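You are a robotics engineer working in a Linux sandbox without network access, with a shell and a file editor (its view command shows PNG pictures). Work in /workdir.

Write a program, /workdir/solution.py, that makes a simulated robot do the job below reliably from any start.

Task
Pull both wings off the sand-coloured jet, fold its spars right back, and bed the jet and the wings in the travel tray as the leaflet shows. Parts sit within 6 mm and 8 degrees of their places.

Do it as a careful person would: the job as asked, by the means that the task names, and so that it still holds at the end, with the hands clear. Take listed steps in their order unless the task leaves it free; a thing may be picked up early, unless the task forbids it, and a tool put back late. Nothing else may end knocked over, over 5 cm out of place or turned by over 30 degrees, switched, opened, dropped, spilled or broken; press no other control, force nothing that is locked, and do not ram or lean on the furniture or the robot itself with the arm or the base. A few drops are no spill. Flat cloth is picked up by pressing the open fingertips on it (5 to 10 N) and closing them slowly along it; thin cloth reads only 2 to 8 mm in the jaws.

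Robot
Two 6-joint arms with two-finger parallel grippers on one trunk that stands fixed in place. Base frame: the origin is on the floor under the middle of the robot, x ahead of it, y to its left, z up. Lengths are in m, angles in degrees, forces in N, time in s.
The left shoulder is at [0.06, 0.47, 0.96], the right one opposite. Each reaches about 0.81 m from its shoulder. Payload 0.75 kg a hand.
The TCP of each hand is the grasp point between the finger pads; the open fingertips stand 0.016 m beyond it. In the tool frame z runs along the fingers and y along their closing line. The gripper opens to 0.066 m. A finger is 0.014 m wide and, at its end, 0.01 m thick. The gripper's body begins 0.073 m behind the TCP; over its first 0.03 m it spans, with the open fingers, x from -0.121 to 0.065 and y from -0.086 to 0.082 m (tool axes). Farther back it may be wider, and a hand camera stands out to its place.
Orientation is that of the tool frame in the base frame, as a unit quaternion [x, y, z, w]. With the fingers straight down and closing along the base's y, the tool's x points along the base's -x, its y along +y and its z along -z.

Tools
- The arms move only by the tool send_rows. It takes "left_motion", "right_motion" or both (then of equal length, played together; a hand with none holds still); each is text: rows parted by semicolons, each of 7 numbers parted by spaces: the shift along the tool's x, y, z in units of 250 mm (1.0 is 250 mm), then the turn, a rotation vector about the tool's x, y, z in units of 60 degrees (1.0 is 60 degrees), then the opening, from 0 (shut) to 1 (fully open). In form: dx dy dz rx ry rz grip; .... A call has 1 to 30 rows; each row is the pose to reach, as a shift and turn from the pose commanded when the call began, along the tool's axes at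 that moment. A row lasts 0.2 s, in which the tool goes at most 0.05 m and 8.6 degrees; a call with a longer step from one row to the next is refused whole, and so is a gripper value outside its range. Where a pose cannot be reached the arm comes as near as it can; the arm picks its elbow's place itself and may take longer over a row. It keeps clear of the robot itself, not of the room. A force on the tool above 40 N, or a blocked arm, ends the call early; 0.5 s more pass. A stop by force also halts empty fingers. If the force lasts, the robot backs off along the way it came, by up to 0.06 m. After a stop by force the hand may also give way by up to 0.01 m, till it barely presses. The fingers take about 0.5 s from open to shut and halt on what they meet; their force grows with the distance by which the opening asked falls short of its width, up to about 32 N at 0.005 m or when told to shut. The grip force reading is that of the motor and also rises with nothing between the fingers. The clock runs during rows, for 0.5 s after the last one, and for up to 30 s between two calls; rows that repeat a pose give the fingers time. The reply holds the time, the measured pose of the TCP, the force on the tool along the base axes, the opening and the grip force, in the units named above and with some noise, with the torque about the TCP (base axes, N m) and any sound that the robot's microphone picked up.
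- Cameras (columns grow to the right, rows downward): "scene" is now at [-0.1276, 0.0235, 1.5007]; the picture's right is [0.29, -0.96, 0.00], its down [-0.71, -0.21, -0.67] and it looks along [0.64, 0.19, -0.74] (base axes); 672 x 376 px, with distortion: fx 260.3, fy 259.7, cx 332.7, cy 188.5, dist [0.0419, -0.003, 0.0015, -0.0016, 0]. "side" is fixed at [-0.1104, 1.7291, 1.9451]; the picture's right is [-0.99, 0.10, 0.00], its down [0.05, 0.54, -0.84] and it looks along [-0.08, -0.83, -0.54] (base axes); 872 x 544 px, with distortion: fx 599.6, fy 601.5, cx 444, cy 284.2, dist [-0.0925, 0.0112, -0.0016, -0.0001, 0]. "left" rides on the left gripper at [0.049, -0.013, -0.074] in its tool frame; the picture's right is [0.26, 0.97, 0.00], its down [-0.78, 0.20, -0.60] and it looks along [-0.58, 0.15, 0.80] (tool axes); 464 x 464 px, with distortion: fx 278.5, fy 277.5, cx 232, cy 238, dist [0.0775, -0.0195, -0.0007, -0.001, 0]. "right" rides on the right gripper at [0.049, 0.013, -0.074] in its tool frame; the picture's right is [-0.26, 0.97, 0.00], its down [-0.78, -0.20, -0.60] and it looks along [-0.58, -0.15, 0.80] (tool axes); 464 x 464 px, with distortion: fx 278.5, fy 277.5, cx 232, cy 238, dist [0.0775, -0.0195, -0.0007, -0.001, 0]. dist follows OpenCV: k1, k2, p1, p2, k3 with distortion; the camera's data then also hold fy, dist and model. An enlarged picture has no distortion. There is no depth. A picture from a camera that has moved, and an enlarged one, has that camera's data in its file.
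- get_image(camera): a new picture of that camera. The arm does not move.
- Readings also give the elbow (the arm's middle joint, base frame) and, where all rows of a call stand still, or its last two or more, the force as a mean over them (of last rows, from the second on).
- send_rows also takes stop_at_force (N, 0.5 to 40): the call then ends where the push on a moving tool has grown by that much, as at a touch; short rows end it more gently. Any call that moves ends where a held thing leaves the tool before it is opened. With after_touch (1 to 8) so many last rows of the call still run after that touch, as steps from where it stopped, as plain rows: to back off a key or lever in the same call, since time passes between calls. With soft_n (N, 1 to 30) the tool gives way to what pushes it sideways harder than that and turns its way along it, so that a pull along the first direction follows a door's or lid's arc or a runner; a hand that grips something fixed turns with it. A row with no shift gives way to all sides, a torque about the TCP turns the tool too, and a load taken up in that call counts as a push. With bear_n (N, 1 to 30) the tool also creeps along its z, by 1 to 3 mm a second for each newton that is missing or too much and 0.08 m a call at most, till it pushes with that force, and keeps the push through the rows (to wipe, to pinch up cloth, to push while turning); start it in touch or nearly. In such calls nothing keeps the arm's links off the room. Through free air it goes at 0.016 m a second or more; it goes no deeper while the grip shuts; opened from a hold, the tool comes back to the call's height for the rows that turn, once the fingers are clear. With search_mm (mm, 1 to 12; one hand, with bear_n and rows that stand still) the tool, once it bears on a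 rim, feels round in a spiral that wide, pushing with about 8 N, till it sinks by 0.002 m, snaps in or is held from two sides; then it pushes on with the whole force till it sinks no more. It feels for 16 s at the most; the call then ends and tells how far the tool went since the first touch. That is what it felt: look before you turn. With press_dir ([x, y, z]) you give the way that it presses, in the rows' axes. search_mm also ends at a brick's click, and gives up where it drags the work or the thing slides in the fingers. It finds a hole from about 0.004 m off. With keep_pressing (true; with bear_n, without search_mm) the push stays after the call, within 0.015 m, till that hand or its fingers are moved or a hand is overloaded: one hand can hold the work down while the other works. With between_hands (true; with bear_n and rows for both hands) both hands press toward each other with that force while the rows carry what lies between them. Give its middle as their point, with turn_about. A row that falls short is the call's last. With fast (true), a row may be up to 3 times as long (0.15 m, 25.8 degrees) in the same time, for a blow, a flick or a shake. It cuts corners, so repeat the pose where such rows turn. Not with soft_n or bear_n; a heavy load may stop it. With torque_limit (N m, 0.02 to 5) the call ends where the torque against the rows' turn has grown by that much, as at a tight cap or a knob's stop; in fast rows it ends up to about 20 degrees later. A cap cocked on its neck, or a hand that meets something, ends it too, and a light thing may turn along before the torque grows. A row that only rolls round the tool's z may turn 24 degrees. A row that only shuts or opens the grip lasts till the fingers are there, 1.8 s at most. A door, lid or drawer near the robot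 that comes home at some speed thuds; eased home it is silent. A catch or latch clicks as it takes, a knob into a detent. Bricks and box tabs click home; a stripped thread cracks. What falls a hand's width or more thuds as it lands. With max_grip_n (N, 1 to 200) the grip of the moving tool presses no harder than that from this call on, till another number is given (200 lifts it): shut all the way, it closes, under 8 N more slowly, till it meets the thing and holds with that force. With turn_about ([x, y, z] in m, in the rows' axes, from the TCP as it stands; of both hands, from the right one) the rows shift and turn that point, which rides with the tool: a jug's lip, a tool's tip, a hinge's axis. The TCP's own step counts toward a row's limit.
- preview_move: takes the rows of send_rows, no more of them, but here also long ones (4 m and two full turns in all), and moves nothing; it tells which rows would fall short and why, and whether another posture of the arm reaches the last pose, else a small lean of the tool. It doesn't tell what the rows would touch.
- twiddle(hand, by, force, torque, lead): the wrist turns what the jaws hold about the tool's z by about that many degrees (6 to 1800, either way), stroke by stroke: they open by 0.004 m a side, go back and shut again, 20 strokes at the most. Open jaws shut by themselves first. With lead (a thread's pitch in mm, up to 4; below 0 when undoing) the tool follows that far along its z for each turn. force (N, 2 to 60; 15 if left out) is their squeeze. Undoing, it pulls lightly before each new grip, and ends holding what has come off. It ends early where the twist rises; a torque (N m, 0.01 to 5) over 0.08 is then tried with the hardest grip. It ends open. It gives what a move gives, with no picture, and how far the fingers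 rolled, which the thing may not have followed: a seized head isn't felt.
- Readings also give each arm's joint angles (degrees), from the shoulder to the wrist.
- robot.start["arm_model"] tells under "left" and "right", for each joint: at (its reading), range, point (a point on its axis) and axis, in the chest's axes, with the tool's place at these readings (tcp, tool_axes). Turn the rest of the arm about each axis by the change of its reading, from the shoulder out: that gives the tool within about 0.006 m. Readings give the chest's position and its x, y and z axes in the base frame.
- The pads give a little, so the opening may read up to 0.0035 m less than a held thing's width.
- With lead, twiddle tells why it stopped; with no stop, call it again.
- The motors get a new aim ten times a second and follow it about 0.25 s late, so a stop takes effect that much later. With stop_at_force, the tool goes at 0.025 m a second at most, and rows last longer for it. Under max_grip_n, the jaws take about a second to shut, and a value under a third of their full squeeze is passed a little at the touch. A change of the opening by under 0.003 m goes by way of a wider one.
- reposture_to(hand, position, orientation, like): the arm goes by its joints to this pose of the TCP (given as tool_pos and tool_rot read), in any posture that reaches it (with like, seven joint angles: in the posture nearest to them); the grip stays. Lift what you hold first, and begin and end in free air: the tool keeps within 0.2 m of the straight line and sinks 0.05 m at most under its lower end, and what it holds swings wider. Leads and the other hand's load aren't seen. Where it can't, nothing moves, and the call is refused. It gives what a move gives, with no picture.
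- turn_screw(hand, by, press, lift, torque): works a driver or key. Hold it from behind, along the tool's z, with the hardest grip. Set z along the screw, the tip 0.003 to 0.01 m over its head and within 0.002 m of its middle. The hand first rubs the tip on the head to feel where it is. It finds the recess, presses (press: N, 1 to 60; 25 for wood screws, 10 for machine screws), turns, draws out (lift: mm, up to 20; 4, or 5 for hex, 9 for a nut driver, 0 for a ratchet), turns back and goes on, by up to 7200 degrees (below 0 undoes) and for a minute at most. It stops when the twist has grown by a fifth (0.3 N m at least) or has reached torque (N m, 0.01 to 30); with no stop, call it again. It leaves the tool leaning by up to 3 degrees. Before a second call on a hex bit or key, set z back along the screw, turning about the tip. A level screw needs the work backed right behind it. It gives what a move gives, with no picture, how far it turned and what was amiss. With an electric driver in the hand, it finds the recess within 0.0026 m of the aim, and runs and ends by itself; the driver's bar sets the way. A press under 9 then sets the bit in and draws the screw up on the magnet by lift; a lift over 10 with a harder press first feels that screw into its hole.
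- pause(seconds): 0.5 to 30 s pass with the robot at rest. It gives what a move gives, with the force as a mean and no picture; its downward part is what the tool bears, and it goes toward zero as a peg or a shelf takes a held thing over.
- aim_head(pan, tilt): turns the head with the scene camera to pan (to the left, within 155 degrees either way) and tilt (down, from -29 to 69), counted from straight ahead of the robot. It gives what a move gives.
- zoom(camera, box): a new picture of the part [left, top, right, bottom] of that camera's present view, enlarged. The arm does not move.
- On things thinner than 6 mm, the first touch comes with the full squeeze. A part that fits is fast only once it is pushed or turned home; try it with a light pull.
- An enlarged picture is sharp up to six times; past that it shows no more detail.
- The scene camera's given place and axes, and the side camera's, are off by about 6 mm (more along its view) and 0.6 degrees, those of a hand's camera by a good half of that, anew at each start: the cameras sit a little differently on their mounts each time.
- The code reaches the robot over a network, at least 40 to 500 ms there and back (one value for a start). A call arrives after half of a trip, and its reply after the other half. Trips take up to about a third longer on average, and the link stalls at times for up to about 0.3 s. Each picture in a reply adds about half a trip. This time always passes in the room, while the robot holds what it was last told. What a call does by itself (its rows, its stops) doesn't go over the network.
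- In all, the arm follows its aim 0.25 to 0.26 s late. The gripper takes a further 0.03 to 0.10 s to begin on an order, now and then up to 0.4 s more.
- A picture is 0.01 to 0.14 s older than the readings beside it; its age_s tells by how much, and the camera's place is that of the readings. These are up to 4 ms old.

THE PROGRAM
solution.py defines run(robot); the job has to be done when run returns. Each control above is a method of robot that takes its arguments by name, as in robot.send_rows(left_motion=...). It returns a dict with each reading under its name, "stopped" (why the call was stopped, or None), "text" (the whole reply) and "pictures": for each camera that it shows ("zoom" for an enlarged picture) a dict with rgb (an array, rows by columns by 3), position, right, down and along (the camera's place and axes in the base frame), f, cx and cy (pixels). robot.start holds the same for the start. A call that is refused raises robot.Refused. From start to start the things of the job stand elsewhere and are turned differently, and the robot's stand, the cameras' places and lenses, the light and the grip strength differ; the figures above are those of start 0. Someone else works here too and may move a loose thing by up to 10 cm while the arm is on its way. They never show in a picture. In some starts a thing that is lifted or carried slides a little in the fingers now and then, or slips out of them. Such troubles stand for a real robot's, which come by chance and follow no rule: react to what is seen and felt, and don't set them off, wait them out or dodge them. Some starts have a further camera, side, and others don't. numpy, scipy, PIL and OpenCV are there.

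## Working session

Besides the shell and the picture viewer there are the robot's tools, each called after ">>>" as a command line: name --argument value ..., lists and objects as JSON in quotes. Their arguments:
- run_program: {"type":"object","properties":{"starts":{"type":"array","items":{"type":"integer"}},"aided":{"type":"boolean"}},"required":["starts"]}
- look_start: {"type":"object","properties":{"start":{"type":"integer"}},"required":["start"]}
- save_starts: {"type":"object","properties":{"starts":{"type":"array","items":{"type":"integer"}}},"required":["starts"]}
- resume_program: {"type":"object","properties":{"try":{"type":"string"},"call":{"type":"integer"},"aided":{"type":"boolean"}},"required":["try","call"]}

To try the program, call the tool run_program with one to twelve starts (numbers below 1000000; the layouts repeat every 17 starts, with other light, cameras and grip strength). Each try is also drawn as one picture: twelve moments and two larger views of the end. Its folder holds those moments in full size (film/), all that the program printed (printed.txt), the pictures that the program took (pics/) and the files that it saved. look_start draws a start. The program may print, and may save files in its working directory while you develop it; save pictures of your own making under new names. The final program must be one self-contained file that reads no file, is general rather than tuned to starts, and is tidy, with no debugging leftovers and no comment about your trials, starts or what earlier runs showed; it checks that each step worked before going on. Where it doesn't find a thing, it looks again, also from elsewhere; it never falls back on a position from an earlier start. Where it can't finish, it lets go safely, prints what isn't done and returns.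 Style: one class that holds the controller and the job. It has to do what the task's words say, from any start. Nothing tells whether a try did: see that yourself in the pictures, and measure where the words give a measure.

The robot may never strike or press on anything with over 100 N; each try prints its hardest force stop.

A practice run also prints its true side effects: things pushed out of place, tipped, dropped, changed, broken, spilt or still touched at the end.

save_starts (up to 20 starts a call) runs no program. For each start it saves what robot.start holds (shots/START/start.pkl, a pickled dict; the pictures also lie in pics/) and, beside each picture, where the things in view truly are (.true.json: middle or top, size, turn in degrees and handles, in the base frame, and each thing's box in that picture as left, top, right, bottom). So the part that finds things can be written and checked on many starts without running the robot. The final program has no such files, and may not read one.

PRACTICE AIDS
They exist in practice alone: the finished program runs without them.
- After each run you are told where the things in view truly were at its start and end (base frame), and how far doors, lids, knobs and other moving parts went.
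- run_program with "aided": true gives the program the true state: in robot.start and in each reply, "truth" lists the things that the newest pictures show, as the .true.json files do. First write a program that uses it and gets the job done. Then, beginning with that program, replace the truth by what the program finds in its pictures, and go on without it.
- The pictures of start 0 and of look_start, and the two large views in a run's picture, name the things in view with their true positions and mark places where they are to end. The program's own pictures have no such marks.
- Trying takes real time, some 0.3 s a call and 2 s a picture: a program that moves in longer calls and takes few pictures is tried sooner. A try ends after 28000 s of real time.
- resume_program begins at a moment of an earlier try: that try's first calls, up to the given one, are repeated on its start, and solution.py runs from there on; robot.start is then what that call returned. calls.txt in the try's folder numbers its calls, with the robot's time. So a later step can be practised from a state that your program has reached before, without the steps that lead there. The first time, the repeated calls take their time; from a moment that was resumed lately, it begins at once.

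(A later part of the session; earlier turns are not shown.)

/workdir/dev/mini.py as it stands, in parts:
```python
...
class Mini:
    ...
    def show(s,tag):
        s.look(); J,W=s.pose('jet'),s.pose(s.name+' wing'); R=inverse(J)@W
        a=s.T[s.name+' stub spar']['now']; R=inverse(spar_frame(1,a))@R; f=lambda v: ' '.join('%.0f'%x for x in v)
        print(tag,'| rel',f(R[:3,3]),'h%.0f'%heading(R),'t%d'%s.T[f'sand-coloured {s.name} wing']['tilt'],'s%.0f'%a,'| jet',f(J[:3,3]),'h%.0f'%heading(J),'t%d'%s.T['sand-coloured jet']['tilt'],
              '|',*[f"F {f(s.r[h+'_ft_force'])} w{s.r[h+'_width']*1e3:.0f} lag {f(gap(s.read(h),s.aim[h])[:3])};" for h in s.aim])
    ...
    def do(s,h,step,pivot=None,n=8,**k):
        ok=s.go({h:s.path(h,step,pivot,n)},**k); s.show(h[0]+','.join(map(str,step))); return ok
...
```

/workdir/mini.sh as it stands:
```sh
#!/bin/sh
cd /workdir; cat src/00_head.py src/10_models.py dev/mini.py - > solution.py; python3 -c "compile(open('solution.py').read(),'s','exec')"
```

```bash
cd /workdir; cat src/70_plan.py src/90_job.py
```

```text
    # ------------------------------------------------------------ planning

    def strain(self, arm, poses):
        """What it costs an arm to take these poses: more near its limits, endless beyond them."""
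        joints = self.joints_for(arm, poses)
        room = np.minimum(joints - JOINT_LOW, JOINT_HIGH - joints)
        return np.where(room > 0, 1.5 * np.clip(1 - room / 25, 0, 1) ** 2, np.inf).sum(-1)

    def obstacles(self, *without):
        """Points on the things."""
        return np.vstack([skin_of(*screen) for screen in self.screens(*without)])

    def crowding(self, arm, poses, opening, obstacles):
        """What it costs a hand to pass these poses: more near things, endless where it touches."""
        solids, points = hand_solids(arm.side, round(opening)), hand_points(arm.side, round(opening))
        body, room = np.vstack([each.corners for each in solids[2:]]), np.inf
        for pose in poses:
            x, _, z = place(arm.shoulder @ forward(self.joints_for(arm, pose)), points).T
            near = obstacles[np.abs(obstacles - pose[:3, 3]).max(1) < 220]
            room = min(room, clearance(pose, solids[:2], near), clearance(pose, solids[2:], near) - 3,
                       place(pose, body)[:, 2].min() - 10, np.maximum(x - STAND_FRONT, z - STAND_TOP).min(),
                       self.leeway(place(pose, points)).min() - 5)
            if room < 0.5:
                return np.inf
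        return max(0.0, 7 - room) / 3

    def leeway(self, points):
        """How far points stay from the leaflet, the wall and the robot's stand."""
        x, _, z = np.moveaxis(place(inverse(self.base), points), -1, 0)
        return np.min([depth(LEAFLET_SPACE, points), points[..., 1] - WALL,
                       np.maximum(x - STAND_FRONT, z - STAND_TOP)], axis=0)

    def tip_height(self, pose, opening):
        tips = fingertips(pose, opening)
        return (tips[:, 2] - self.ground(tips)).min()

    def free_spots(self, thing):
        """The poses on the mat at which a thing can be set down clear of the others."""
        if thing is self.jet:
            poses, probes = spots_on_mat(WHEELS, 0), corners_of(thing)
            scale, margin = (1, 1, 1), 14
        else:
            feet = place(handed(thing.side), [(-35, -30, 0), (-25, 35, 0), (20, -30, 0), (20, 15, 0)])
            poses = spots_on_mat(feet, WING_ON_MAT)
            probes = place(handed(thing.side), [*WING_FACE[::12], *[(x, y, 0) for x, y in WING]])
            scale, margin = (1, 1, 0.7), 18
        others = np.vstack([self.obstacles(thing, *self.wings_on_jet() * (thing is self.jet)),
                            skin_of(self.tray.pose, TRAY_SPACE)])
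        tree = cKDTree(np.unique(np.round(others * scale / 4), axis=0) * 4)
        probes = spread_over(poses, probes)
        free = np.isinf(tree.query(probes * scale, distance_upper_bound=margin)[0])
        return poses[(free & (self.leeway(probes) > margin)).all(1)]

    def stops(self, thing):
        """The free spots that lie between the arms."""
        spots = self.free_spots(thing)
        x, y, _ = place(inverse(self.base), spots[:, :3, 3]).T
        return spots[np.hypot(x - 60, np.abs(y) + 470) < (820 if thing is self.jet else 690)]

    def grips_for(self, thing):
        if thing is self.jet:
            return fin_grips()
        if any(arm.load is thing for arm in self.arms):
            return wing_grips(thing.side, 1, WING_ON_MAT, STATIONS)
        room = max(WING_ON_MAT, thing.pose[2, 3] - self.ground(thing.pose[:3, 3]))
        outer = (36, 50) if thing.pose[2, 3] > TRAY_RIM else ()
        return wing_grips(thing.side, np.sign(thing.pose[2, 2]), room, STATIONS + outer)

    def plan(self, thing, goals, wishes=0.0, stops=(), grips=None, arms=None):
        """The first leg, as (arm, grip, pose), of the cheapest way to bring a thing to one of some
        goals, each with its cost. On the way it may be set down at stops and taken up anew."""
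        held = [(arm, changed(arm.grip, pose=inverse(arm.hold))) for arm in self.arms if arm.load is thing]
        options = held + list(product(arms or self.arms, grips or self.grips_for(thing)))
        poses = np.array([thing.pose, *goals, *stops])
        final = np.r_[np.inf, wishes + np.zeros(len(goals)), np.full(len(stops), np.inf)]
        cost = np.array([self.strain(arm, poses @ grip.pose)
                         + self.strain(arm, shift(z=35) @ poses @ grip.pose) / 2
                         + grip.cost / 2 + self.failures[arm.name, grip.key] for arm, grip in options])
        cost[[self.tip_height(thing.pose @ grip.pose, grip.opening) < -5 for _, grip in options], 0] = np.inf
        if held:
            cost[:, 0] = np.r_[0, np.full(len(options) - 1, np.inf)]
        obstacles, checked = self.obstacles(thing), {(0, 0)} if held else set()
        while chain := cheapest_chain(cost, final):
            fresh = [link for link in chain if link not in checked]
            for option, spot in fresh:
                arm, grip = options[option]
                way_in = [poses[spot] @ grip.pose @ shift(z=-back) for back in (0, 12, 30)]
                opening = grip.width + 7 if spot == chain[-1][1] else grip.opening
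                cost[option, spot] += self.crowding(arm, way_in, opening, obstacles)
                checked.add((option, spot))
            if fresh:
                continue
            for (option, start), (_, end) in zip(chain[::2], chain[1::2]):
                arm, grip = options[option]
                if thing is self.jet and not grips and not self.jet_path(arm, grip.pose, *poses[[start, end]]):
                    cost[option, end if start == 0 else start] = np.inf
                    break
            else:
                return *options[chain[0][0]], poses[chain[1][1]]
        raise NoWay(f"no way was found to move the {thing.name}")

    def jet_path(self, arm, grip, start, goal):
        """Poses that take the jet low and level from above its start to above its goal, or None."""
        low = all(self.ground(place(pose, WHEELS)).max() <= 0 for pose in (start, goal))
        start, goal = (shift(z=(22 if low else 48) - pose[2, 3]) @ levelled(pose) for pose in (start, goal))
        short = (heading(goal) - heading(start) + 180) % 360 - 180
        touching = [wing for wing in self.wings.values()
                    if clearance(self.jet.pose, self.jet.solids, skin_of(wing.pose, wing.solids)) < 5]
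        obstacles = self.obstacles(self.jet, *touching)
        for swing, back in product((short, short - np.copysign(360, short)), (0, WRIST)):
            pivot = shift(*place(grip, (0, 0, -back)))
            step = np.r_[gap(start @ pivot, goal @ pivot)[:3], 0, 0, swing]
            count = int(max(np.linalg.norm(step[:3]) / 30, abs(swing) / 6)) + 1
            path = np.array([nudge(start @ pivot, step * k / count) @ inverse(pivot) for k in range(count + 1)])
            if (abs(swing) < 200 and np.isfinite(self.strain(arm, path @ grip)).all()
                    and np.abs(np.diff(self.joints_for(arm, path @ grip), axis=0)).max() < 25
                    and self.leeway(spread_over(path, corners_of(self.jet))).min() > 10
                    and all(clearance(pose, self.jet.solids, obstacles) > 5 for pose in path[1::2])
                    and np.isfinite(self.crowding(arm, path[1::2] @ grip, 2, obstacles))):
                return list(path)
        return None

    def wings_on_jet(self):
        """The wings that the jet bears, the highest first."""
        def borne(wing):
            skin = skin_of(wing.pose, wing.solids)
            skin = skin[skin[:, 2] > self.jet.pose[2, 3] + 28]
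            return len(skin) and clearance(self.jet.pose, self.jet.solids, skin - 3 * UP) < 4

        return sorted(filter(borne, self.wings.values()), key=lambda wing: -wing.pose[2, 3])

    def aloft(self, wing):
        corners = place(wing.pose, corners_of(wing))
        return (corners[:, 2] - self.ground(corners)).min() > 8

    def on_spar(self, wing):
        spars = self.jet.solids[len(JET_SOLIDS):]
        return clearance(self.jet.pose, spars, skin_of(wing.pose, wing.solids)) < -0.5

    def ways_off(self, wing):
        """The poses to which a wing can be drawn off the jet, and how much it rubs on the way.
        From a spar it comes off along its span."""
        jet, skin = self.jet, skin_of(wing.pose, wing.solids)[::3]
        ways = [UP] + [slanted(bearing, angle) for bearing in range(0, 360, 20) for angle in (50, 87)]
        if self.on_spar(wing):
            ways = [unit((wing.pose @ handed(wing.side) @ turn("z", -WING_SWEEP))[:3, 0] * (1, 1, 0))]
        rooms = np.array([[clearance(jet.pose, jet.solids, skin + way * step) for step in range(4, 140, 4)]
                          for way in ways])
        rubbing = np.clip(3 - rooms, 0, None).sum(1)
        best = [k for k in rubbing.argsort()[:10] if rubbing[k] < rubbing.min() + 8]
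        return ([shift(*ways[k] * (4 * (rooms[k] < 5).sum() + 14)) @ wing.pose for k in best],
                rubbing[best] / 3)

    def ease(self, arm, thing, grips, spots):
        """For each of some spots of the jet, what it costs an arm to take the jet there by the
        easiest of some grips, or to take a wing on it and draw it off."""
        ends = [thing.pose] + ([] if thing is self.jet else self.ways_off(thing)[0][:1])
        obstacles, least = self.obstacles(thing), np.full(len(spots), np.inf)
        for grip in grips:
            hand = hand_solids(arm.side, round(grip.opening))
            room = min(clearance(thing.pose @ grip.pose @ shift(z=-back), hand, obstacles)
                       for back in (0, 12, 30))
            if room > 1.5:
                strain = sum(self.strain(arm, spots @ (inverse(self.jet.pose) @ end @ grip.pose)) for end in ends)
                least = np.minimum(least, strain + grip.cost / 2 + max(0, 7 - room) / 3)
        return least

    def finger_path(self, points, fronts, obstacles):
        """An arm, and the poses in which its shut fingers touch some points in turn: with their
        side, from the given fronts, or with their tips where the fronts are None."""
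        finger, best = skin_of(np.eye(4), hand_solids(1, 0)[:2]), (np.inf, None, None)
        for arm, angle, spin in product(self.arms, (0, 12, 24, 34, 42, 50), range(0, 360, 30)):
            upright = tool_at(np.zeros(3), -slanted(self.bearing(arm, points[0]), angle), slanted(spin, 90))
            skin = place(upright, finger)
            if fronts is None:
                tips = points - skin[skin[:, 2].argmin()] * (0.5, 0.5, 1)
            else:
                side = skin[np.abs(skin[:, 2] - 7) < 3]
                tips = points - 7 * UP - (side @ fronts.T).min(0)[:, None] * fronts
            path = [shift(*tip) @ upright for tip in tips]
            cost = (angle / 30) ** 2 + self.strain(arm, np.array([*path, shift(z=40) @ path[0]])).max()
            if cost < best[0]:
                cost += self.crowding(arm, path[::4], 0, obstacles)
                best = min(best, (cost, arm, path), key=lambda choice: choice[0])
        if best[1] is None:
            raise NoWay("the fingers cannot get there")
        return best[1:]

    def bearing(self, arm, point):
        """The direction from a point to an arm's shoulder."""
        x, y, _ = (self.base @ arm.shoulder)[:3, 3] - point
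        return np.degrees(np.arctan2(y, x))

    def meeting(self, giver, taker):
        """Where a held wing can pass to the other hand, and that hand's grip on its top."""
        wing = giver.load
        giving = skin_of(inverse(giver.hold), hand_solids(giver.side, round(self.width(giver))))
        poses = np.array([self.base @ shift(x, y, 1020) @ turn("z", swivel) @ turn("x", tilt + giver.side * 90)
                          @ turn("z", spin) for x, y, swivel, tilt, spin in
                          product((300, 380), (-60, 0, 60), (-20, 0, 20), (-25, 0, 25), range(0, 360, 30))])
        given = self.strain(giver, poses @ inverse(giver.hold))
        given += self.strain(giver, poses @ inverse(giver.hold) @ shift(z=-70))
        given += np.abs(self.joints_for(giver, poses @ inverse(giver.hold))[:, 5]) / 200
        best = (np.inf, None, None)
        for grip in wing_grips(wing.side, 1, 5, STATIONS):
            room = clearance(grip.pose, hand_solids(taker.side, round(grip.opening)), giving)
            cost = given + grip.cost + max(0, 18 - room) / 4 + self.failures[taker.name, grip.key]
            cost += sum(self.strain(taker, poses @ grip.pose @ shift(z=-back)) for back in (0, 70))
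            if room > 6:
                best = min(best, (cost.min(), poses[cost.argmin()], grip), key=lambda choice: choice[0])
        if best[1] is None:
            raise NoWay(f"the {wing.name} cannot be handed over")
        return best[1:]

    # ------------------------------------------------------------ the job

    def bedded(self, thing, slack=1.0):
        if thing is None:
            return False
        distance, angle = apart(self.beds(thing)[0][0], thing.pose)
        return distance < 4 * slack and angle < (2.5 if thing is self.jet else 5) * slack

    def unfolded(self):
        return [side for side in SIDES if self.jet.spars[side] < SPAR_FOLD - 0.6 - 0.7 * self.folds[side]]

    def undone(self):
        """What is left to do, in words."""
        if self.jet is None:
            return ["the jet was not found"]
        return ([f"the {SIDES[side]} spar is not folded" for side in self.unfolded()]
                + ["the jet is not in its bed"] * (not self.bedded(self.jet))
                + [f"the {name} wing is not in its bed" for side, name in SIDES.items()
                   if not self.bedded(self.wings.get(side))])

    def next_steps(self):
        """The steps that may come next, the best first, each with what it is done to."""
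        if self.jet is None:
            return []
        borne = self.wings_on_jet()
        aloft = list(filter(self.aloft, borne))
        tight = [wing for wing in aloft if self.tries["take_off", wing.name]
                 or self.on_spar(wing) and not wing.level]
        loose = sorted((wing for wing in self.wings.values() if not self.bedded(wing)),
                       key=lambda wing: (-round(wing.pose[2, 3] / 5), wing.pose[1, 3]))
        steps = [(self.take_off, wing) for wing in borne if not any(wing is other for other in tight)]
        if aloft:
            return (steps + list(product([self.pull_apart, self.bring_jet_between, self.take_off], tight))
                    + list(product([self.bring_jet_nearer, self.drag], aloft)))
        if self.unfolded():
            return steps + list(product([self.fold], self.unfolded()))
        if not self.bedded(self.jet):
            return steps + [(self.stow, self.jet)] + list(product([self.lay_aside], loose))
        return ([(self.stow if wing.pose[2, 2] > 0 else self.turn_over, wing) for wing in loose]
                + list(product([self.lay_aside], (wing for wing in loose if not wing.level)))
                + list(product([self.drag], loose)))

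    def stow(self, thing):
        self.deliver(thing, *self.beds(thing), self.stops(thing))

    def take_step(self):
        """Do the first of the next steps that can be done. One that was tried often comes last,
        and one that only makes way for another counts as four tries."""
        steps = {(step.__name__, getattr(thing, "name", thing)): partial(step, thing)
                 for step, thing in self.next_steps()}
        for key in sorted(steps, key=lambda key: self.tries[key] // 4):
            count = 4 if key[0] in ("drag", "lay_aside", "bring_jet_nearer", "bring_jet_between") else 1
            self.tries[key] += count
            try:
                steps[key]()
                return
            except NoWay:
                self.tries[key] -= count
                if any(arm.load for arm in self.arms):
                    raise
        raise Trouble("no step can be done as things seem to lie")

    def put_down(self, arm):
        """Lower what a hand holds till it rests on whatever is under it."""
        thing = arm.load
        skin = skin_of(arm.goal @ arm.hold, thing.solids)[::3]
        drop, most = 0, min((skin[:, 2] - self.ground(skin)).min(), self.tip_height(arm.goal, self.width(arm)))
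        while drop < min(most, 400) - 2 and all(clearance(pose, solids, skin - drop * UP) > 3
                                                for pose, solids in self.screens(thing)):
            drop += 2
        self.move(arm, shift(z=-drop) @ arm.goal, pace=6, stop_at_force=12)

    def recover(self):
        """After a step that failed, put down what is still held, let go and draw back."""
        for arm in self.arms:
            if arm.parked:
                continue
            if arm.grip is not None:
                self.failures[arm.name, arm.grip.key] += 1
            arm.goal = self.tool(arm)
            if arm.load is not None and self.width(arm) > 0.5 * arm.grip.width:
                with suppress(Trouble):
                    self.put_down(arm)
            with suppress(Trouble):
                self.release(arm)
            arm.load = None

    def work(self):
        """Look and do the next step, till the job is seen to be done or the steps are used up."""
        undone, views = ["the board was not made out"], None
        for steps_left in reversed(range(MOST_STEPS + 1)):
            try:
                views = self.start_up() if views is None else []
                self.survey(views)
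                undone = self.undone()
                if not undone or not steps_left:
                    break
                self.take_step()
            except (Trouble, self.robot.Refused) as trouble:
                print(f"A step failed: {trouble}.")
                self.recover()
        for arm in self.arms:
            self.park(arm)
        print(f"Not done: {'; '.join(undone)}." if undone else
              "Done: the spars are folded, and the jet and both wings are in the tray.")


def run(robot):
    JetPacker(robot).work()
```

```bash
cd /workdir; cat src/80_skills.py; cat src/60_find.py | head -0
```

```text
    # ------------------------------------------------------------ handling

    def pick(self, arm, thing, grip):
        """Take a thing by a grip, and look at it twice on the way in."""
        def target(back=0.0):
            return thing.pose @ grip.pose @ shift(z=-back)

        arm.opening, arm.grip = grip.opening, grip
        self.travel(arm, target(80))
        self.follow(arm, thing)
        self.settle(arm, target(35), within=3, tries=2, pace=20)
        self.follow(arm, thing)
        self.settle(arm, target(12), within=1.5, tries=4)
        if self.tip_height(target(), grip.opening) < 1.5:
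            self.move(arm, target(), shift(z=-5) @ target(), pace=4)
        else:
            self.settle(arm, target(), within=1.2, tries=4, pace=5)
        self.close_on(arm, thing, grip)

    def close_on(self, arm, thing, grip):
        self.set_jaws(arm, 0, max_grip_n=grip.force)
        if abs(self.width(arm) - grip.width) > max(1.4, 0.17 * grip.width):
            raise Trouble(f"the fingers missed the {thing.name}")
        arm.load, arm.grip, arm.hold = thing, grip, inverse(self.tool(arm)) @ thing.pose

    def release(self, arm, back=45.0):
        """Open just enough, and draw the hand back."""
        if arm.load is not None:
            arm.load.pose, arm.load = self.tool(arm) @ arm.hold, None
        self.set_jaws(arm, self.width(arm) + (7 if self.width(arm) > 15 else 20))
        self.move(arm, arm.goal @ shift(z=-12), pace=5)
        self.move(arm, arm.goal @ shift(z=12 - back), pace=15)

    def holding(self, arm, pose, height=0.0):
        """The tool's pose that brings what it holds to a pose, or some height above it."""
        return shift(z=height) @ pose @ inverse(arm.hold)

    def lift(self, arm, height):
        self.move(arm, shift(z=height) @ self.tool(arm), pace=6)
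        self.follow(arm, arm.load)

    def hover(self, arm, goal, height, within):
        """Bring the held thing over its goal, by sight, till none of it is off to the side."""
        thing = arm.load
        for _ in range(5):
            self.settle(arm, self.holding(arm, goal, height), within=0.6 * within, tries=8)
            self.follow(arm, thing, with_scene=thing is self.jet)
            miss = place(thing.pose, corners_of(thing)) - place(goal, corners_of(thing))
            if np.abs(miss[:, :2]).max() < within:
                break

    def set_wing_down(self, arm, goal):
        """Carry the held wing to a spot on the mat or to its bed, and let go."""
        wing = arm.load
        self.travel(arm, self.holding(arm, goal, 40))
        self.follow(arm, wing)
        if self.ground(goal[:3, 3]) > 0:
            goal = self.follow_tray() @ goal
            self.hover(arm, goal, max(0, 30 - goal[2, 3]), 1.0)
            self.settle(arm, self.holding(arm, goal, 1), within=0.8, tries=5, pace=3)
        else:
            self.settle(arm, self.holding(arm, goal, 12), within=3, tries=2)
            height = max(0.5, -self.tip_height(self.holding(arm, goal), self.width(arm)))
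            self.settle(arm, self.holding(arm, goal, height), within=2, tries=2, pace=4)
        self.release(arm)
        self.follow(arm, wing, with_scene=True, doubt=4)

    def set_jet_down(self, arm, goal):
        """Carry the held jet low and level to a spot on the mat or to its bed, and let go."""
        jet, bedding = self.jet, self.ground(goal[:3, 3]) > 0
        path = self.jet_path(arm, inverse(arm.hold), jet.pose, goal)
        if path is None:
            raise Trouble("there is no room to carry the jet")
        riders = [(wing, inverse(jet.pose)) for wing in self.wings_on_jet() if self.aloft(wing)]
        self.lift(arm, min(20, path[0][2, 3] - jet.pose[2, 3]))
        for stage in [path[:1]] + [path[first:first + 6] for first in range(1, len(path), 6)]:
            self.move(arm, *[self.holding(arm, pose) for pose in stage], pace=14)
            self.follow(arm, jet, with_scene=bedding)
        if bedding:
            goal = self.follow_tray() @ goal
            self.hover(arm, goal, 14, 1.5)
        self.settle(arm, self.holding(arm, goal, 3), within=1.5, tries=3, pace=4)
        self.move(arm, self.holding(arm, goal, -1), pace=3)
        self.release(arm, 60)
        for wing, seat in riders:
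            wing.pose = jet.pose @ seat @ wing.pose

    def deliver(self, thing, goals, wishes=0.0, stops=()):
        """Do the next leg of a thing's way: take it unless it is held, carry it, set it down."""
        arm, grip, goal = self.plan(thing, goals, wishes, stops)
        self.clear_the_way(arm)
        if arm.load is not thing:
            self.pick(arm, thing, grip)
            if thing is not self.jet:
                self.lift(arm, 30)
        if thing is self.jet:
            self.set_jet_down(arm, goal)
        else:
            self.set_wing_down(arm, goal)

    def clear_the_way(self, arm):
        for other in self.arms:
            if other is not arm:
                self.park(other)

    def take_off(self, wing):
        """Pull a wing off the jet with one hand, and lay it aside."""
        arm, grip, goal = self.plan(wing, *self.ways_off(wing))
        way = goal[:3, 3] - wing.pose[:3, 3]
        first = way * min(1, 40 / np.linalg.norm(way))
        self.clear_the_way(arm)
        self.pick(arm, wing, grip)
        self.follow(arm, wing)
        self.move(arm, shift(*first) @ self.tool(arm), pace=5)
        if self.follow_jet(arm, first) > 0.7:
            raise Trouble(f"the {wing.name} sits tight")
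        self.move(arm, shift(*way - first) @ arm.goal, pace=5)
        self.follow(arm, wing)
        self.lift(arm, 25)
        self.lay_aside(wing)

    def pull_apart(self, wing):
        """Pull a tight wing off to the left, while the right hand holds the jet by its other spar."""
        if (wing.pose @ handed(wing.side))[1, 0] < 0.5:
            raise NoWay(f"the {wing.name} does not point to the left")
        jet, holds = self.jet, spar_grips(-wing.side, self.spars[-wing.side])
        arm, holder = self.arms
        _, grip, goal = self.plan(wing, *self.ways_off(wing), grips=pulling_grips(wing.side), arms=[arm])
        _, hold, _ = self.plan(jet, [jet.pose], grips=holds, arms=[holder])
        way, seat = goal[:3, 3] - wing.pose[:3, 3], inverse(jet.pose) @ wing.pose
        self.clear_the_way(holder)
        self.pick(holder, jet, hold)
        self.follow(holder, jet)
        wing.pose = jet.pose @ seat
        self.pick(arm, wing, grip)
        self.move(arm, shift(*way + 25 * unit(way)) @ self.tool(arm), pace=4)
        self.follow(arm, wing)
        self.follow(holder, jet)
        if clearance(jet.pose, jet.solids, skin_of(wing.pose, wing.solids)) < 1:
            raise Trouble(f"the {wing.name} did not come off")
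        holder.goal = self.tool(holder)
        self.release(holder, 60)
        self.lift(arm, 25)
        self.lay_aside(wing)

    def lay_aside(self, wing):
        """Lay a wing on the mat, away from the room that the jet needs next to the tray."""
        spots = self.free_spots(wing)
        if wing.pose[2, 2] < 0:
            spots = spots @ turn("x", 180)
        self.deliver(wing, spots, (400 - spots[:, 1, 3]) / 100 + np.abs(spots[:, 0, 3] + 60) / 100)

    def bring_jet_nearer(self, wing):
        """Set the jet where the left hand can pull a wing off it with ease."""
        spots = self.free_spots(self.jet)
        self.shift_jet(spots, self.ease(self.left, wing, self.grips_for(wing), spots))

    def bring_jet_between(self, wing):
        """Set the jet where one hand can hold it while the other pulls a wing off."""
        spots, holds = self.free_spots(self.jet), spar_grips(-wing.side, self.spars[-wing.side])
        spots = spots[(spots @ inverse(self.jet.pose) @ wing.pose @ handed(wing.side))[:, 1, 0] > 0.6]
        self.shift_jet(spots, self.ease(self.left, wing, pulling_grips(wing.side), spots)
                       + self.ease(self.right, self.jet, holds, spots))

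    def shift_jet(self, spots, ease):
        moves = np.array([apart(self.jet.pose, spot) @ (0.01, 0.02) for spot in spots])
        self.deliver(self.jet, spots, 3 * ease + moves)

    def fold(self, side):
        """Push a spar back with the shut fingers."""
        jet = self.jet
        spars = np.array([jet.pose @ spar_frame(side, angle) for angle in
                          np.linspace(jet.spars[side] - 12, SPAR_FOLD + 9 + 3 * self.folds[side], 9)])
        arm, path = self.finger_path(spread_over(spars, [SPAR_TOUCH])[:, 0], spars[:, :3, :3] @ SPAR_FRONT,
                                     np.vstack([self.obstacles(jet), skin_of(jet.pose, JET_SOLIDS)]))
        path = self.reach_with_fingers(arm, jet, path)
        self.settle(arm, path[0], within=1.5, tries=3, pace=5)
        self.folds[side] += 1
        self.move(arm, *path[1:], pace=4)
        self.move(arm, path[-2], path[-2] @ shift(z=-60), pace=10)

    def reach_with_fingers(self, arm, thing, path):
        """Bring the shut fingers over the start of a path. Gives the path as the thing is seen."""
        self.clear_the_way(arm)
        before, arm.opening = thing.pose, FULL_OPENING
        self.travel(arm, path[0] @ shift(z=-70))
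        self.follow(arm, thing)
        self.set_jaws(arm, 0)
        path = [thing.pose @ inverse(before) @ pose for pose in path]
        self.settle(arm, shift(z=18) @ path[0], within=2, tries=3)
        return path

    def drag(self, wing):
        """Slide a wing that cannot be gripped to an easier place, with the fingertips on it."""
        obstacles = self.obstacles(wing)

        def ease(way):
            rooms = [clearance(shift(*part * way) @ wing.pose, wing.solids, obstacles) for part in (0.3, 0.6, 1)]
            return sum(rooms) - np.linalg.norm(wing.pose[:2, 3] + way[:2] - (-60, 120))

        way = max((60 * slanted(bearing, 90) for bearing in range(0, 360, 15)), key=ease)
        points = place(wing.pose @ handed(wing.side), [(x, -6 - 0.2 * x, 0) for x in (-45, -12, 25)])
        for point in sorted(points, key=lambda point: -point @ way):
            with suppress(NoWay):
                arm, path = self.finger_path(point + 3 * UP + np.outer(np.linspace(0, 1, 5), way), None, obstacles)
                path = self.reach_with_fingers(arm, wing, path)
                self.move(arm, path[0], *[shift(z=-9) @ pose for pose in path], pace=4)
                self.move(arm, path[-1] @ shift(z=-50), pace=10)
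                return
        raise NoWay(f"the {wing.name} is out of reach")

    def turn_over(self, wing):
        """Turn an upside-down wing over by passing it from one hand to the other."""
        grips = wing_grips(wing.side, -1, WING_ON_MAT, [22])
        giver, grip, _ = self.plan(wing, [shift(z=30) @ wing.pose], grips=grips)
        taker = self.left if giver is self.right else self.right
        self.clear_the_way(giver)
        self.pick(giver, wing, grip)
        self.lift(giver, 30)
        pose, grip = self.meeting(giver, taker)
        self.travel(giver, self.holding(giver, pose), height=220, pace=30)
        taker.opening, taker.grip = grip.opening, grip
        wing.pose = self.tool(giver) @ giver.hold
        self.travel(taker, wing.pose @ grip.pose @ shift(z=-80), height=220)
        for back in (40, 15, 0):
            self.follow(taker, wing, doubt=8 if back == 40 else 3)
            self.settle(taker, wing.pose @ grip.pose @ shift(z=-back), within=1.5, tries=4)
        self.close_on(taker, wing, grip)
        self.release(giver, 70)
        self.park(giver)
        self.follow(taker, wing)
        self.stow(wing)

    def beds(self, thing):
        """A thing's place in the tray, and its cost. Where the hand has no room, a wing may be let
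        go at the height of the pegs, or a little aslant."""
        if thing is self.jet:
            return [self.tray.pose @ JET_BED], 0.0
        bed, ways = self.tray.pose @ WING_BEDS[thing.side], list(product((0, 4, 7), (0, -4, 4, -8, 8)))
        return ([bed @ shift(z=height + 0.3 * abs(roll)) @ turn("x", roll) for height, roll in ways],
                np.array([0.6 * height + 0.7 * abs(roll) for height, roll in ways]))
```

```bash
cd /workdir; cat src/60_find.py; cat dev/full.py; cat build.sh
```

```text
    # ------------------------------------------------------------ finding the things

    def fit(self, thing, views, spread, reaches, start=None):
        """Fit a thing to some views. It strays from where it is believed to be by the spread."""
        others, backdrops = self.screens(thing), self.screens(thing, self.tray)
        fit = Record(pose=thing.pose if start is None else start)
        for stage in (reaches[:-1], reaches[-1:]):
            own = [] if "wing" in thing.name else [(fit.pose, thing.solids)]
            sightings = [(view, visible(view, thing.edges, fit.pose, others + own, 0.5, backdrops))
                         for view in views]
            fit = align(fit.pose, sightings, thing.pose, np.diag(np.square(spread)), stage)
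        fit.worth = (fit.support - 0.3).sum()
        return fit

    def find_tray(self, views):
        """Measure the tray where it was, and else look for it all over the board."""
        spread, reaches = (60, 60, 0.1, 0.05, 0.05, 20), (6, 4, 3, 2)
        best = self.fit(self.tray, views, spread, reaches)
        if best.score < 0.5:
            evidence = [(view, np.clip(view.warm, -0.4, 0.4) * unscreened(view, [])) for view in views]
            for _, pose in search(evidence, TRAY_PLAN, TRAY_RIM - 8, 3, range(-45, 46, 3)):
                fit = self.fit(self.tray, views, spread, reaches, shift(z=-pose[2, 3]) @ pose)
                best = max(best, fit, key=lambda fit: fit.worth)
        self.tray.pose = best.pose

    def find_jet(self, views):
        """Measure the jet where it was, and else look for it all over the board."""
        def fits(pose):
            level = shift(z=self.ground(pose[:3, 3]) - pose[2, 3]) @ levelled(pose)
            standing = self.fit(new_jet(level, self.spars), views, (15, 15, 2, 1.5, 1.5, 8), (9, 6, 3, 2))
            tipped = self.fit(new_jet(standing.pose, self.spars), views, (15, 15, 12, 8, 8, 8), (9, 6, 3, 2))
            tipped.worth *= 0.85
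            return [standing, tipped]

        last, self.jet = self.jet, None
        options = fits(last.pose) if last else []
        if not options or options[0].score < 0.6:
            evidence = [(view, view.sand * unscreened(view, [(np.eye(4), LEAFLET_SPACE)])) for view in views]
            for _, pose in search(evidence, JET_PLAN, 52, 4, range(0, 360, 4)):
                options += fits(pose)
        best = max(options, key=lambda fit: fit.worth)
        if best.score > 0.3 and best.support.sum() > 40:
            self.jet = new_jet(best.pose, self.spars)

    def measure_spars(self, views):
        jet = self.jet
        screens = self.screens(jet) + [(jet.pose, JET_SOLIDS)]

        def worth(side, angle):
            outline = moved(spar_frame(side, angle), SPAR_EDGES)
            sightings = [(view, visible(view, outline, jet.pose, screens, 0)) for view in views]
            return (align(jet.pose, sightings, jet.pose, 1e-6 * np.eye(6), [2.5]).support - 0.25).sum()

        for side in SIDES:
            angle = max(np.arange(0, SPAR_FOLD + 1, 3), key=partial(worth, side))
            angle = max(angle + np.arange(-2, 2.1, 0.5), key=partial(worth, side))
            if worth(side, angle) > 4:
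                self.spars[side] = angle
        jet.solids = new_jet(jet.pose, self.spars).solids

    def find_wings(self, views, last):
        """Measure the wings where they were, and else look for them all over the board, either way
        up, the plainer one first."""
        for _ in SIDES:
            screens = self.screens(self.tray) + [(np.eye(4), LEAFLET_SPACE)]
            evidence = {1: [(view, view.sand * unscreened(view, screens + [(self.tray.pose, TRAY_WALLS)]))
                            for view in views],
                        -1: [(view, view.grey * unscreened(view, screens + [(self.tray.pose, TRAY_SPACE)]))
                             for view in views]}
            missing = sorted(SIDES.keys() - self.wings.keys())
            options = [self.weigh_wing(side, pose, True, views, evidence)
                       for side in missing for pose in self.wing_places(side, last.get(side))]
            plain = any(wing.score > 0.58 and wing.worth > 1.2 for wing in options)
            guesses = [(side, last[side].pose, False) for side in missing if side in last]
            guesses += [] if plain else self.wing_guesses(missing, evidence)
            options += [self.weigh_wing(*guess, views, evidence) for guess in guesses]
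            best = max(options, key=lambda wing: wing.worth)
            for _ in range(2):
                if not best.level and best.score < 0.72:
                    best = max([best] + [self.weigh_wing(best.side, nudge(best.pose, step), False, views, evidence)
                                         for step in JOLTS], key=lambda wing: wing.worth)
            if best.worth > 0.25 and best.score > 0.2:
                self.wings[best.side] = best

    def wing_places(self, side, last):
        """Where a wing may well lie level: in its bed, on its spar, or on the mat where it was."""
        poses = [self.tray.pose @ WING_BEDS[side]]
        if self.jet is not None:
            poses.append(self.jet.pose @ spar_frame(side, self.spars[side]) @ WING_ON_SPAR @ handed(side))
        if last is not None and lean(last.pose) < 4 and abs(last.pose[2, 3] - WING_ON_MAT) < 5:
            flip = turn("x", 0 if last.pose[2, 2] > 0 else 180)
            poses.append(shift(z=WING_ON_MAT - last.pose[2, 3]) @ levelled(last.pose) @ flip)
        return poses

    def wing_guesses(self, sides, evidence):
        """Rough poses of wings, and whether they would lie level there."""
        found = []
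        for side, (face, height) in product(sides, ((1, WING_ON_MAT), (-1, WING_ON_MAT),
                                                    (1, 25), (-1, 25), (1, 48), (-1, 48))):
            flip = turn("x", 90 - 90 * face)
            outline = place(flip @ handed(side), [(x, y, 0) for x, y in WING])
            shapes = [(outline * (1.12, 1.25, 1), -0.5), (outline, 1)]
            found += [(score, side, pose @ flip) for score, pose in search(evidence[face], shapes, height, 4)]
        guesses, top = [], max(score for score, *_ in found)
        for score, side, pose in found:
            if score > 0.5 * top and self.misfit(new_wing(side, pose)) < 22:
                guesses.append((side, pose, False))
                if pose[2, 3] == WING_ON_MAT:
                    guesses += [(side, shift(z=height) @ pose, True)
                                for height in {0.0, float(self.ground(pose[:3, 3]))}]
        return guesses

    def weigh_wing(self, side, pose, level, views, evidence):
        """A wing fitted from a guess, with what speaks for it: its colour, its edges and seams,
        and that it rests on something."""
        wing = new_wing(side, pose)
        fit = self.fit(wing, views, (10, 10, 0.5, 0.4, 0.4, 8) if level else (12, 12, 12, 10, 10, 10),
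                       (8, 5, 3, 2))
        wing.pose, wing.level, wing.score = fit.pose, level, fit.score
        face = place(wing.pose @ handed(side), WING_FACE)
        cover = sum(sample(picture, project(view, face)).mean()
                    for view, picture in evidence[1 if wing.pose[2, 2] > 0 else -1])
        wing.worth = ((cover + min(fit.worth / 60, 8 * cover)) * (1.1 if level else 1)
                      / (1 + (max(0, self.misfit(wing) - 4) / 8) ** 2))
        return wing

    def misfit(self, wing):
        """How far a wing floats clear of all things, or is sunk in them."""
        skin = skin_of(wing.pose, wing.solids)[::4]
        height = (skin[:, 2] - self.ground(skin)).min()
        room = min(clearance(pose, solids, skin) for pose, solids in self.screens(wing))
        return max(min(room, height), -height, -room - 4)

    def ground(self, points):
        """The height of what lies under points: the tray's floor, the mat, the table or nothing."""
        in_tray = (np.abs(place(inverse(self.tray.pose), points)[..., :2]) < TRAY).all(-1)
        on_mat = (np.abs(points[..., :2]) < MAT).all(-1)
        return np.select([in_tray, on_mat, points[..., 0] > TABLE_EDGE], [TRAY_FLOOR, 0.0, TABLE], -700.0)

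    def follow(self, arm, thing, with_scene=False, doubt=3.0):
        """Look at a thing with a hand's camera and correct its pose, and the hold on it."""
        views = [self.hand_view(arm)]
        if with_scene:
            views.append(self.scene_view(place(thing.pose, corners_of(thing))))
        resting = thing is not arm.load and lean(thing.pose) < 1.5 and doubt <= 3
        spread = doubt * np.array([1, 1, 0.3, 0.3, 0.3, 1] if resting else [1] * 6)
        fit = self.fit(thing, views, spread, (2.5 * doubt, 4, 2.5, 1.5))
        if fit.score < 0.7:
            pivot = views[0].tool if thing is arm.load else thing.pose
            for step in JOLTS:
                start = pivot @ nudge(np.eye(4), step) @ inverse(pivot) @ thing.pose
                other = self.fit(thing, views, 3 * spread, (8, 5, 4, 2.5, 1.5), start)
                fit = other if other.worth > 1.15 * fit.worth + 2 else fit
        if fit.score < 0.42 or fit.support.sum() < 12:
            if not with_scene:
                return self.follow(arm, thing, True, doubt)
            raise Trouble(f"the {thing.name} is not where it should be")
        thing.pose = fit.pose
        if thing is arm.load:
            arm.hold = inverse(views[0].tool) @ fit.pose
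        return fit

    def follow_jet(self, arm, way):
        """Look how far the jet came along as something on it was pulled some way."""
        jet, before = self.jet, self.jet.pose
        views = [self.hand_view(arm), self.scene_view(place(before, corners_of(jet)))]
        jet.pose = max((self.fit(jet, views, (30, 30, 2, 2, 2, 8), (9, 6, 3, 2), shift(*part * way) @ before)
                        for part in np.linspace(0, 1, 5)), key=lambda fit: fit.worth).pose
        return gap(before, jet.pose)[:3] @ way / (way @ way)

    def follow_tray(self):
        """Look whether the tray was moved. Gives by how much."""
        before = self.tray.pose
        self.find_tray([self.scene_view(rectangle((-200, 230), (-440, 20), 20))])
        if (apart(before, self.tray.pose) < (3, 1)).all():
            self.tray.pose = before
        return self.tray.pose @ inverse(before)

    def overview(self):
        """Park the arms and take enlarged pictures of both halves of the board."""
        for arm in self.arms:
            self.park(arm)
        return [self.scene_view(rectangle((-200, 230), span, 20)) for span in ((-30, 470), (-440, 20))]

    def start_up(self):
        for arm in self.arms:
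            self.begin(arm)
        self.find_workplace()
        self.find_things(self.overview())
        self.calibrate(self.right, self.tray.pose[:3, 3] + (-20, 60, 0))
        self.park(self.right)
        return self.calibrate(self.left, np.array([0.0, 230, 0]))

    def find_things(self, views):
        last, self.wings = self.wings, {}
        self.find_tray(views)
        self.find_jet(views)
        if self.jet is not None:
            self.measure_spars(views)
        self.find_wings(views, last)

    def survey(self, views=()):
        """Find all things anew. The scene camera cannot tell how high a wing lies, so a hand's
        camera looks too unless the wing lies level where it was believed to be."""
        last, views = self.wings, self.overview() + list(views)
        self.find_things(views)
        doubtful = [wing for side, wing in self.wings.items() if not wing.level or wing.score < 0.5
                    or side not in last or (apart(last[side].pose, wing.pose) > (8, 4)).any()]
        if self.jet is None or len(self.wings) < 2 or lean(self.jet.pose) > 6:
            doubtful.append(self.jet)
        views = views[:2]
        for thing in doubtful:
            point = np.array([0.0, 200, 0]) if thing is None else thing.pose[:3, 3]
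            arm = self.left if place(inverse(self.base), point)[1] > 0 else self.right
            self.clear_the_way(arm)
            views += self.look_around(arm, point, (-55, 55))
        if doubtful:
            self.wings.update(last)
            self.find_things(views)

import time, traceback
class Full(Exp):
    def __init__(s, robot):
        s.out=open('res.txt','w'); s.depth=0; s.t0=time.time(); s.lastview=None; super().__init__(robot); s.robot.out=s.out
    def w(s,*a): print(f'[{s.robot.n:3d} {s.reply.get("t",0):5.0f}s]','  '*s.depth+' '.join(str(x) for x in a),file=s.out,flush=True)
    def name_of(s,th): return {'jet':'sand-coloured jet','tray':'travel tray'}.get(th.name,'sand-coloured '+th.name)
    def cmp(s,th):
        if th is None: return 'none'
        b=f'{th.name} {th.pose[:3,3]} h{heading(th.pose):.1f} t{np.degrees(np.arccos(np.clip(th.pose[2,2],-1,1))):.1f}'
        t=s.robot.truth.get(s.name_of(th))
        if not t or 'travel board' not in s.robot.truth: return b
        c=np.array(t['centre'])*1e3-s.B(); mid=place(th.pose,(0,0,50)) if th.name=='jet' else th.pose[:3,3]+(0,0,13.5*(th.name=='tray'))
        return b+f' | err {mid-c} dh{(heading(th.pose)-t["yaw"]-90+180)%360-180:.1f} tt{t["tilt"]}'
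    def shoot(s,camera,box=None):
        v=super().shoot(camera,box); v.cam=camera; return v
    def hand_view(s,arm):
        v=super().hand_view(arm); s.keep(v,arm.name); s.state()
        s.w(f'view {len(s.log)-1} {arm.name} {"ok" if v.sure else "UNSURE"} {v.fit.score:.2f} n{v.fit.support.sum():.0f}',v.fit.step); return v
    def scene_view(s,p):
        v=super().scene_view(p); s.keep(v,'scene'); s.state(); return v
    def state(s):
        s.log[-1]['things']={t.name:t.pose.copy() for t in (s.tray,s.jet,*s.wings.values()) if t is not None}; s.log[-1]['spars']=dict(s.spars); s.log[-1]['gains']=dict(s.gains)
        s.log[-1]['loads']=[a.load and a.load.name for a in s.arms]
    def play(s,arm,aims,**k):
        h=super().play(arm,aims,**k)
        if h: s.w('HALT',arm.name,[l for l in s.reply['text'].split('\n') if 'reach' in l or 'stopped' in l],s.force(arm))
        return h
    def follow(s,arm,thing,*a,**k):
        before=thing.pose
        try: f=super().follow(arm,thing,*a,**k)
        except Trouble: s.w('follow FAILED',s.cmp(thing)); raise
        s.log[-1]['after']=(thing.name,thing.pose.copy())
        s.w(f'follow {f.score:.2f} n{f.support.sum():.0f} step{gap(before,thing.pose)}',s.cmp(thing)); return f
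    def follow_jet(s,*a):
        r=super().follow_jet(*a); s.w(f'jet came along {r:.2f}',s.cmp(s.jet)); return r
    def settle(s,arm,pose,*a,**k):
        n=s.robot.n; d=super().settle(arm,pose,*a,**k); s.w(f'settle {pose[:3,3]} x{s.robot.n-n} miss {gap(pose,s.tool(arm))} F{s.force(arm)}'); return d
    def set_jaws(s,arm,o,**k):
        r=super().set_jaws(arm,o,**k); s.w(f'jaws {o:.1f} -> {r:.1f} gf {s.reply[arm.name+"_gripper_force"]} tool {s.tool(arm)[:3,3]} F{s.force(arm)}'); return r
    def survey(s,*a,**k):
        r=super().survey(*a,**k)
        for th in (s.tray,s.jet,*s.wings.values()): s.w('  =',s.cmp(th),*([f'level{th.level:d} sc{th.score:.2f} w{th.worth:.2f}'] if th is not None and 'wing' in th.name else []))
        s.w('  = spars',s.spars,[s.robot.truth.get(n+' stub spar',{}).get('now') for n in ('port','starboard')],s.undone()); return r
    def plan(s,thing,*a,**k):
        t=time.process_time(); arm,grip,goal=super().plan(thing,*a,**k)
        s.w(f'plan {thing.name} {arm.name} {grip.key} -> {goal[:3,3]} h{heading(goal):.0f} t{lean(goal):.0f} {time.process_time()-t:.1f}s'); return arm,grip,goal
def _trace(name):
    def f(s,*a,**k):
        d=lambda x: getattr(x,'name',None) or getattr(x,'key',None) or (x if np.ndim(x)==0 else '.')
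        s.w(name.upper(),*[d(x) for x in a]); s.depth+=1
        try: return getattr(super(Traced,s),name)(*a,**k)
        except Trouble as e:
            if not hasattr(e,'told'): e.told=1; s.w('!!',type(e).__name__,e); print(' ',s.robot.n,name,type(e).__name__,e)
            raise
        finally: s.depth-=1
    f.__name__=name; return f
class Traced(Full): pass
for _n in TRACED if 'TRACED' in globals() else 'start_up survey calibrate pick release lift hover set_wing_down set_jet_down take_off lay_aside bring_jet_nearer bring_jet_between pull_apart fold drag turn_over stow recover push_off nudge_home'.split():
    if hasattr(JetPacker,_n): setattr(Traced,_n,_trace(_n))
def run(robot):
    e=Traced(robot)
    try: e.work()
    except BaseException: traceback.print_exc(file=e.out); raise
    finally: e.w('end; wall %.0f cpu %.0f'%(time.time()-e.t0,time.process_time())); print('calls',e.robot.n,'wall %.0f cpu %.0f'%(time.time()-e.t0,time.process_time())); e.save()
#!/bin/sh
cd /workdir
if [ -n "$1" ]; then cat src/*.py dev/expbase.py dev/$1 > solution.py; else cat src/*.py > solution.py; fi
python3 -c "compile(open('solution.py').read(),'s','exec')"
```

```bash
cd /workdir; ./mini.sh <<'E'
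def experiment(m):
    m.show('start')
    for k in range(8):
        m.do('left',(0,-10,0,0,0,0),n=4)
    for k in range(3):
        m.r=m.robot.pause(seconds=5); m.show('wait')
E
```

```text
(no output)
```

>>> resume_program --try "036_start17" --call 99 --aided true

```text
start 17: the program ran to its end; ended at 306 s after 24 calls; force stops 0; side effects: show jet is still touched; show starboard wing is still touched; picture: runs/037_start17/film.png
truly, at the start (base frame, m): sand-coloured jet middle [0.551, 0.23, 0.8], turned -102.0 degrees; sand-coloured port wing middle [0.394, 0.167, 0.753], turned -97.0 degrees; sand-coloured starboard wing middle [0.635, 0.169, 0.794], turned -90.0 degrees; travel board middle [0.505, 0.0, 0.747], turned -90.0 degrees; port stub spar middle [0.462, 0.199, 0.797], turned to 0.0 degrees (shut 48.0, open 0.0); travel tray middle [0.485, -0.215, 0.763], turned -90.0 degrees
truly, at the end (base frame, m): sand-coloured jet middle [0.492, 0.235, 0.808], turned -127.0 degrees; sand-coloured port wing middle [0.394, 0.167, 0.753], turned -97.0 degrees; sand-coloured starboard wing middle [0.539, 0.147, 0.791], turned -120.0 degrees; starboard stub spar middle [0.526, 0.147, 0.793], turned to 5.4 degrees (shut 48.0, open 0.0); travel board middle [0.505, 0.0, 0.747], turned -90.0 degrees; port stub spar middle [0.398, 0.245, 0.813], turned to 0.3 degrees (shut 48.0, open 0.0); travel tray middle [0.485, -0.215, 0.763], turned -90.0 degrees; travel leaflet middle [0.833, -0.125, 0.873], turned -95.0 degrees
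truly, parts that move: port stub spar turns from 48 (shut) to 0 (open) degrees: 0 at the start, 0 to 0.3 on the way, 0.3 at the end; starboard stub spar turns from 48 (shut) to 0 (open) degrees: 0 at the start, 0 to 7.2 on the way, 5.4 at the end
start | rel 38 5 -2 h13 t4 s-0 | jet 485 237 751 h-30 t1 | F 1 -1 -1 w0 lag 0 0 0; F 0 1 -0 w2 lag 0 0 0;
l0,-10,0,0,0,0 | rel 38 5 -2 h13 t4 s0 | jet 485 237 751 h-30 t1 | F 0 -1 -0 w0 lag -1 -2 -0; F 1 0 0 w2 lag 0 0 0;
l0,-10,0,0,0,0 | rel 37 5 -2 h13 t4 s5 | jet 485 237 751 h-30 t1 | F -3 2 -0 w0 lag -3 -6 -0; F 2 -0 -0 w2 lag 0 0 0;
l0,-10,0,0,0,0 | rel 36 4 -3 h14 t4 s6 | jet 485 237 751 h-30 t1 | F 0 2 -1 w0 lag -9 -13 -2; F -2 -3 4 w2 lag 1 -0 0;
l0,-10,0,0,0,0 | rel 37 4 -3 h13 t4 s6 | jet 484 238 751 h-30 t1 | F 2 2 1 w0 lag -16 -19 -4; F 0 0 0 w2 lag 2 -1 -0;
l0,-10,0,0,0,0 | rel 37 4 -4 h14 t4 s7 | jet 483 238 752 h-30 t1 | F 6 5 -4 w0 lag -21 -27 -5; F -4 -5 4 w2 lag 3 -2 -1;
l0,-10,0,0,0,0 | rel 37 4 -5 h14 t4 s7 | jet 484 238 752 h-31 t2 | F 6 4 -2 w0 lag -26 -34 -5; F -4 -4 2 w2 lag 4 -2 -1;
l0,-10,0,0,0,0 | rel 36 4 -5 h14 t4 s7 | jet 485 238 752 h-31 t2 | F 7 6 3 w0 lag -31 -41 -5; F -4 -2 1 w2 lag 3 -2 -1;
l0,-10,0,0,0,0 | rel 35 5 -6 h13 t5 s7 | jet 486 237 753 h-32 t3 | F 7 6 3 w0 lag -36 -48 -5; F -4 -5 1 w2 lag 4 -2 -1;
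wait | rel 35 3 -11 h13 t7 s7 | jet 488 237 756 h-34 t5 | F 6 6 3 w0 lag -33 -44 -4; F -4 -4 1 w3 lag 7 -3 -0;
wait | rel 35 4 -13 h13 t8 s6 | jet 490 236 757 h-36 t6 | F 8 5 4 w0 lag -32 -41 -4; F -5 -3 2 w3 lag 8 -4 -0;
wait | rel 34 4 -14 h12 t9 s5 | jet 492 235 758 h-37 t7 | F 8 7 -3 w0 lag -32 -39 -5; F -6 -6 5 w3 lag 8 -4 -1;
```

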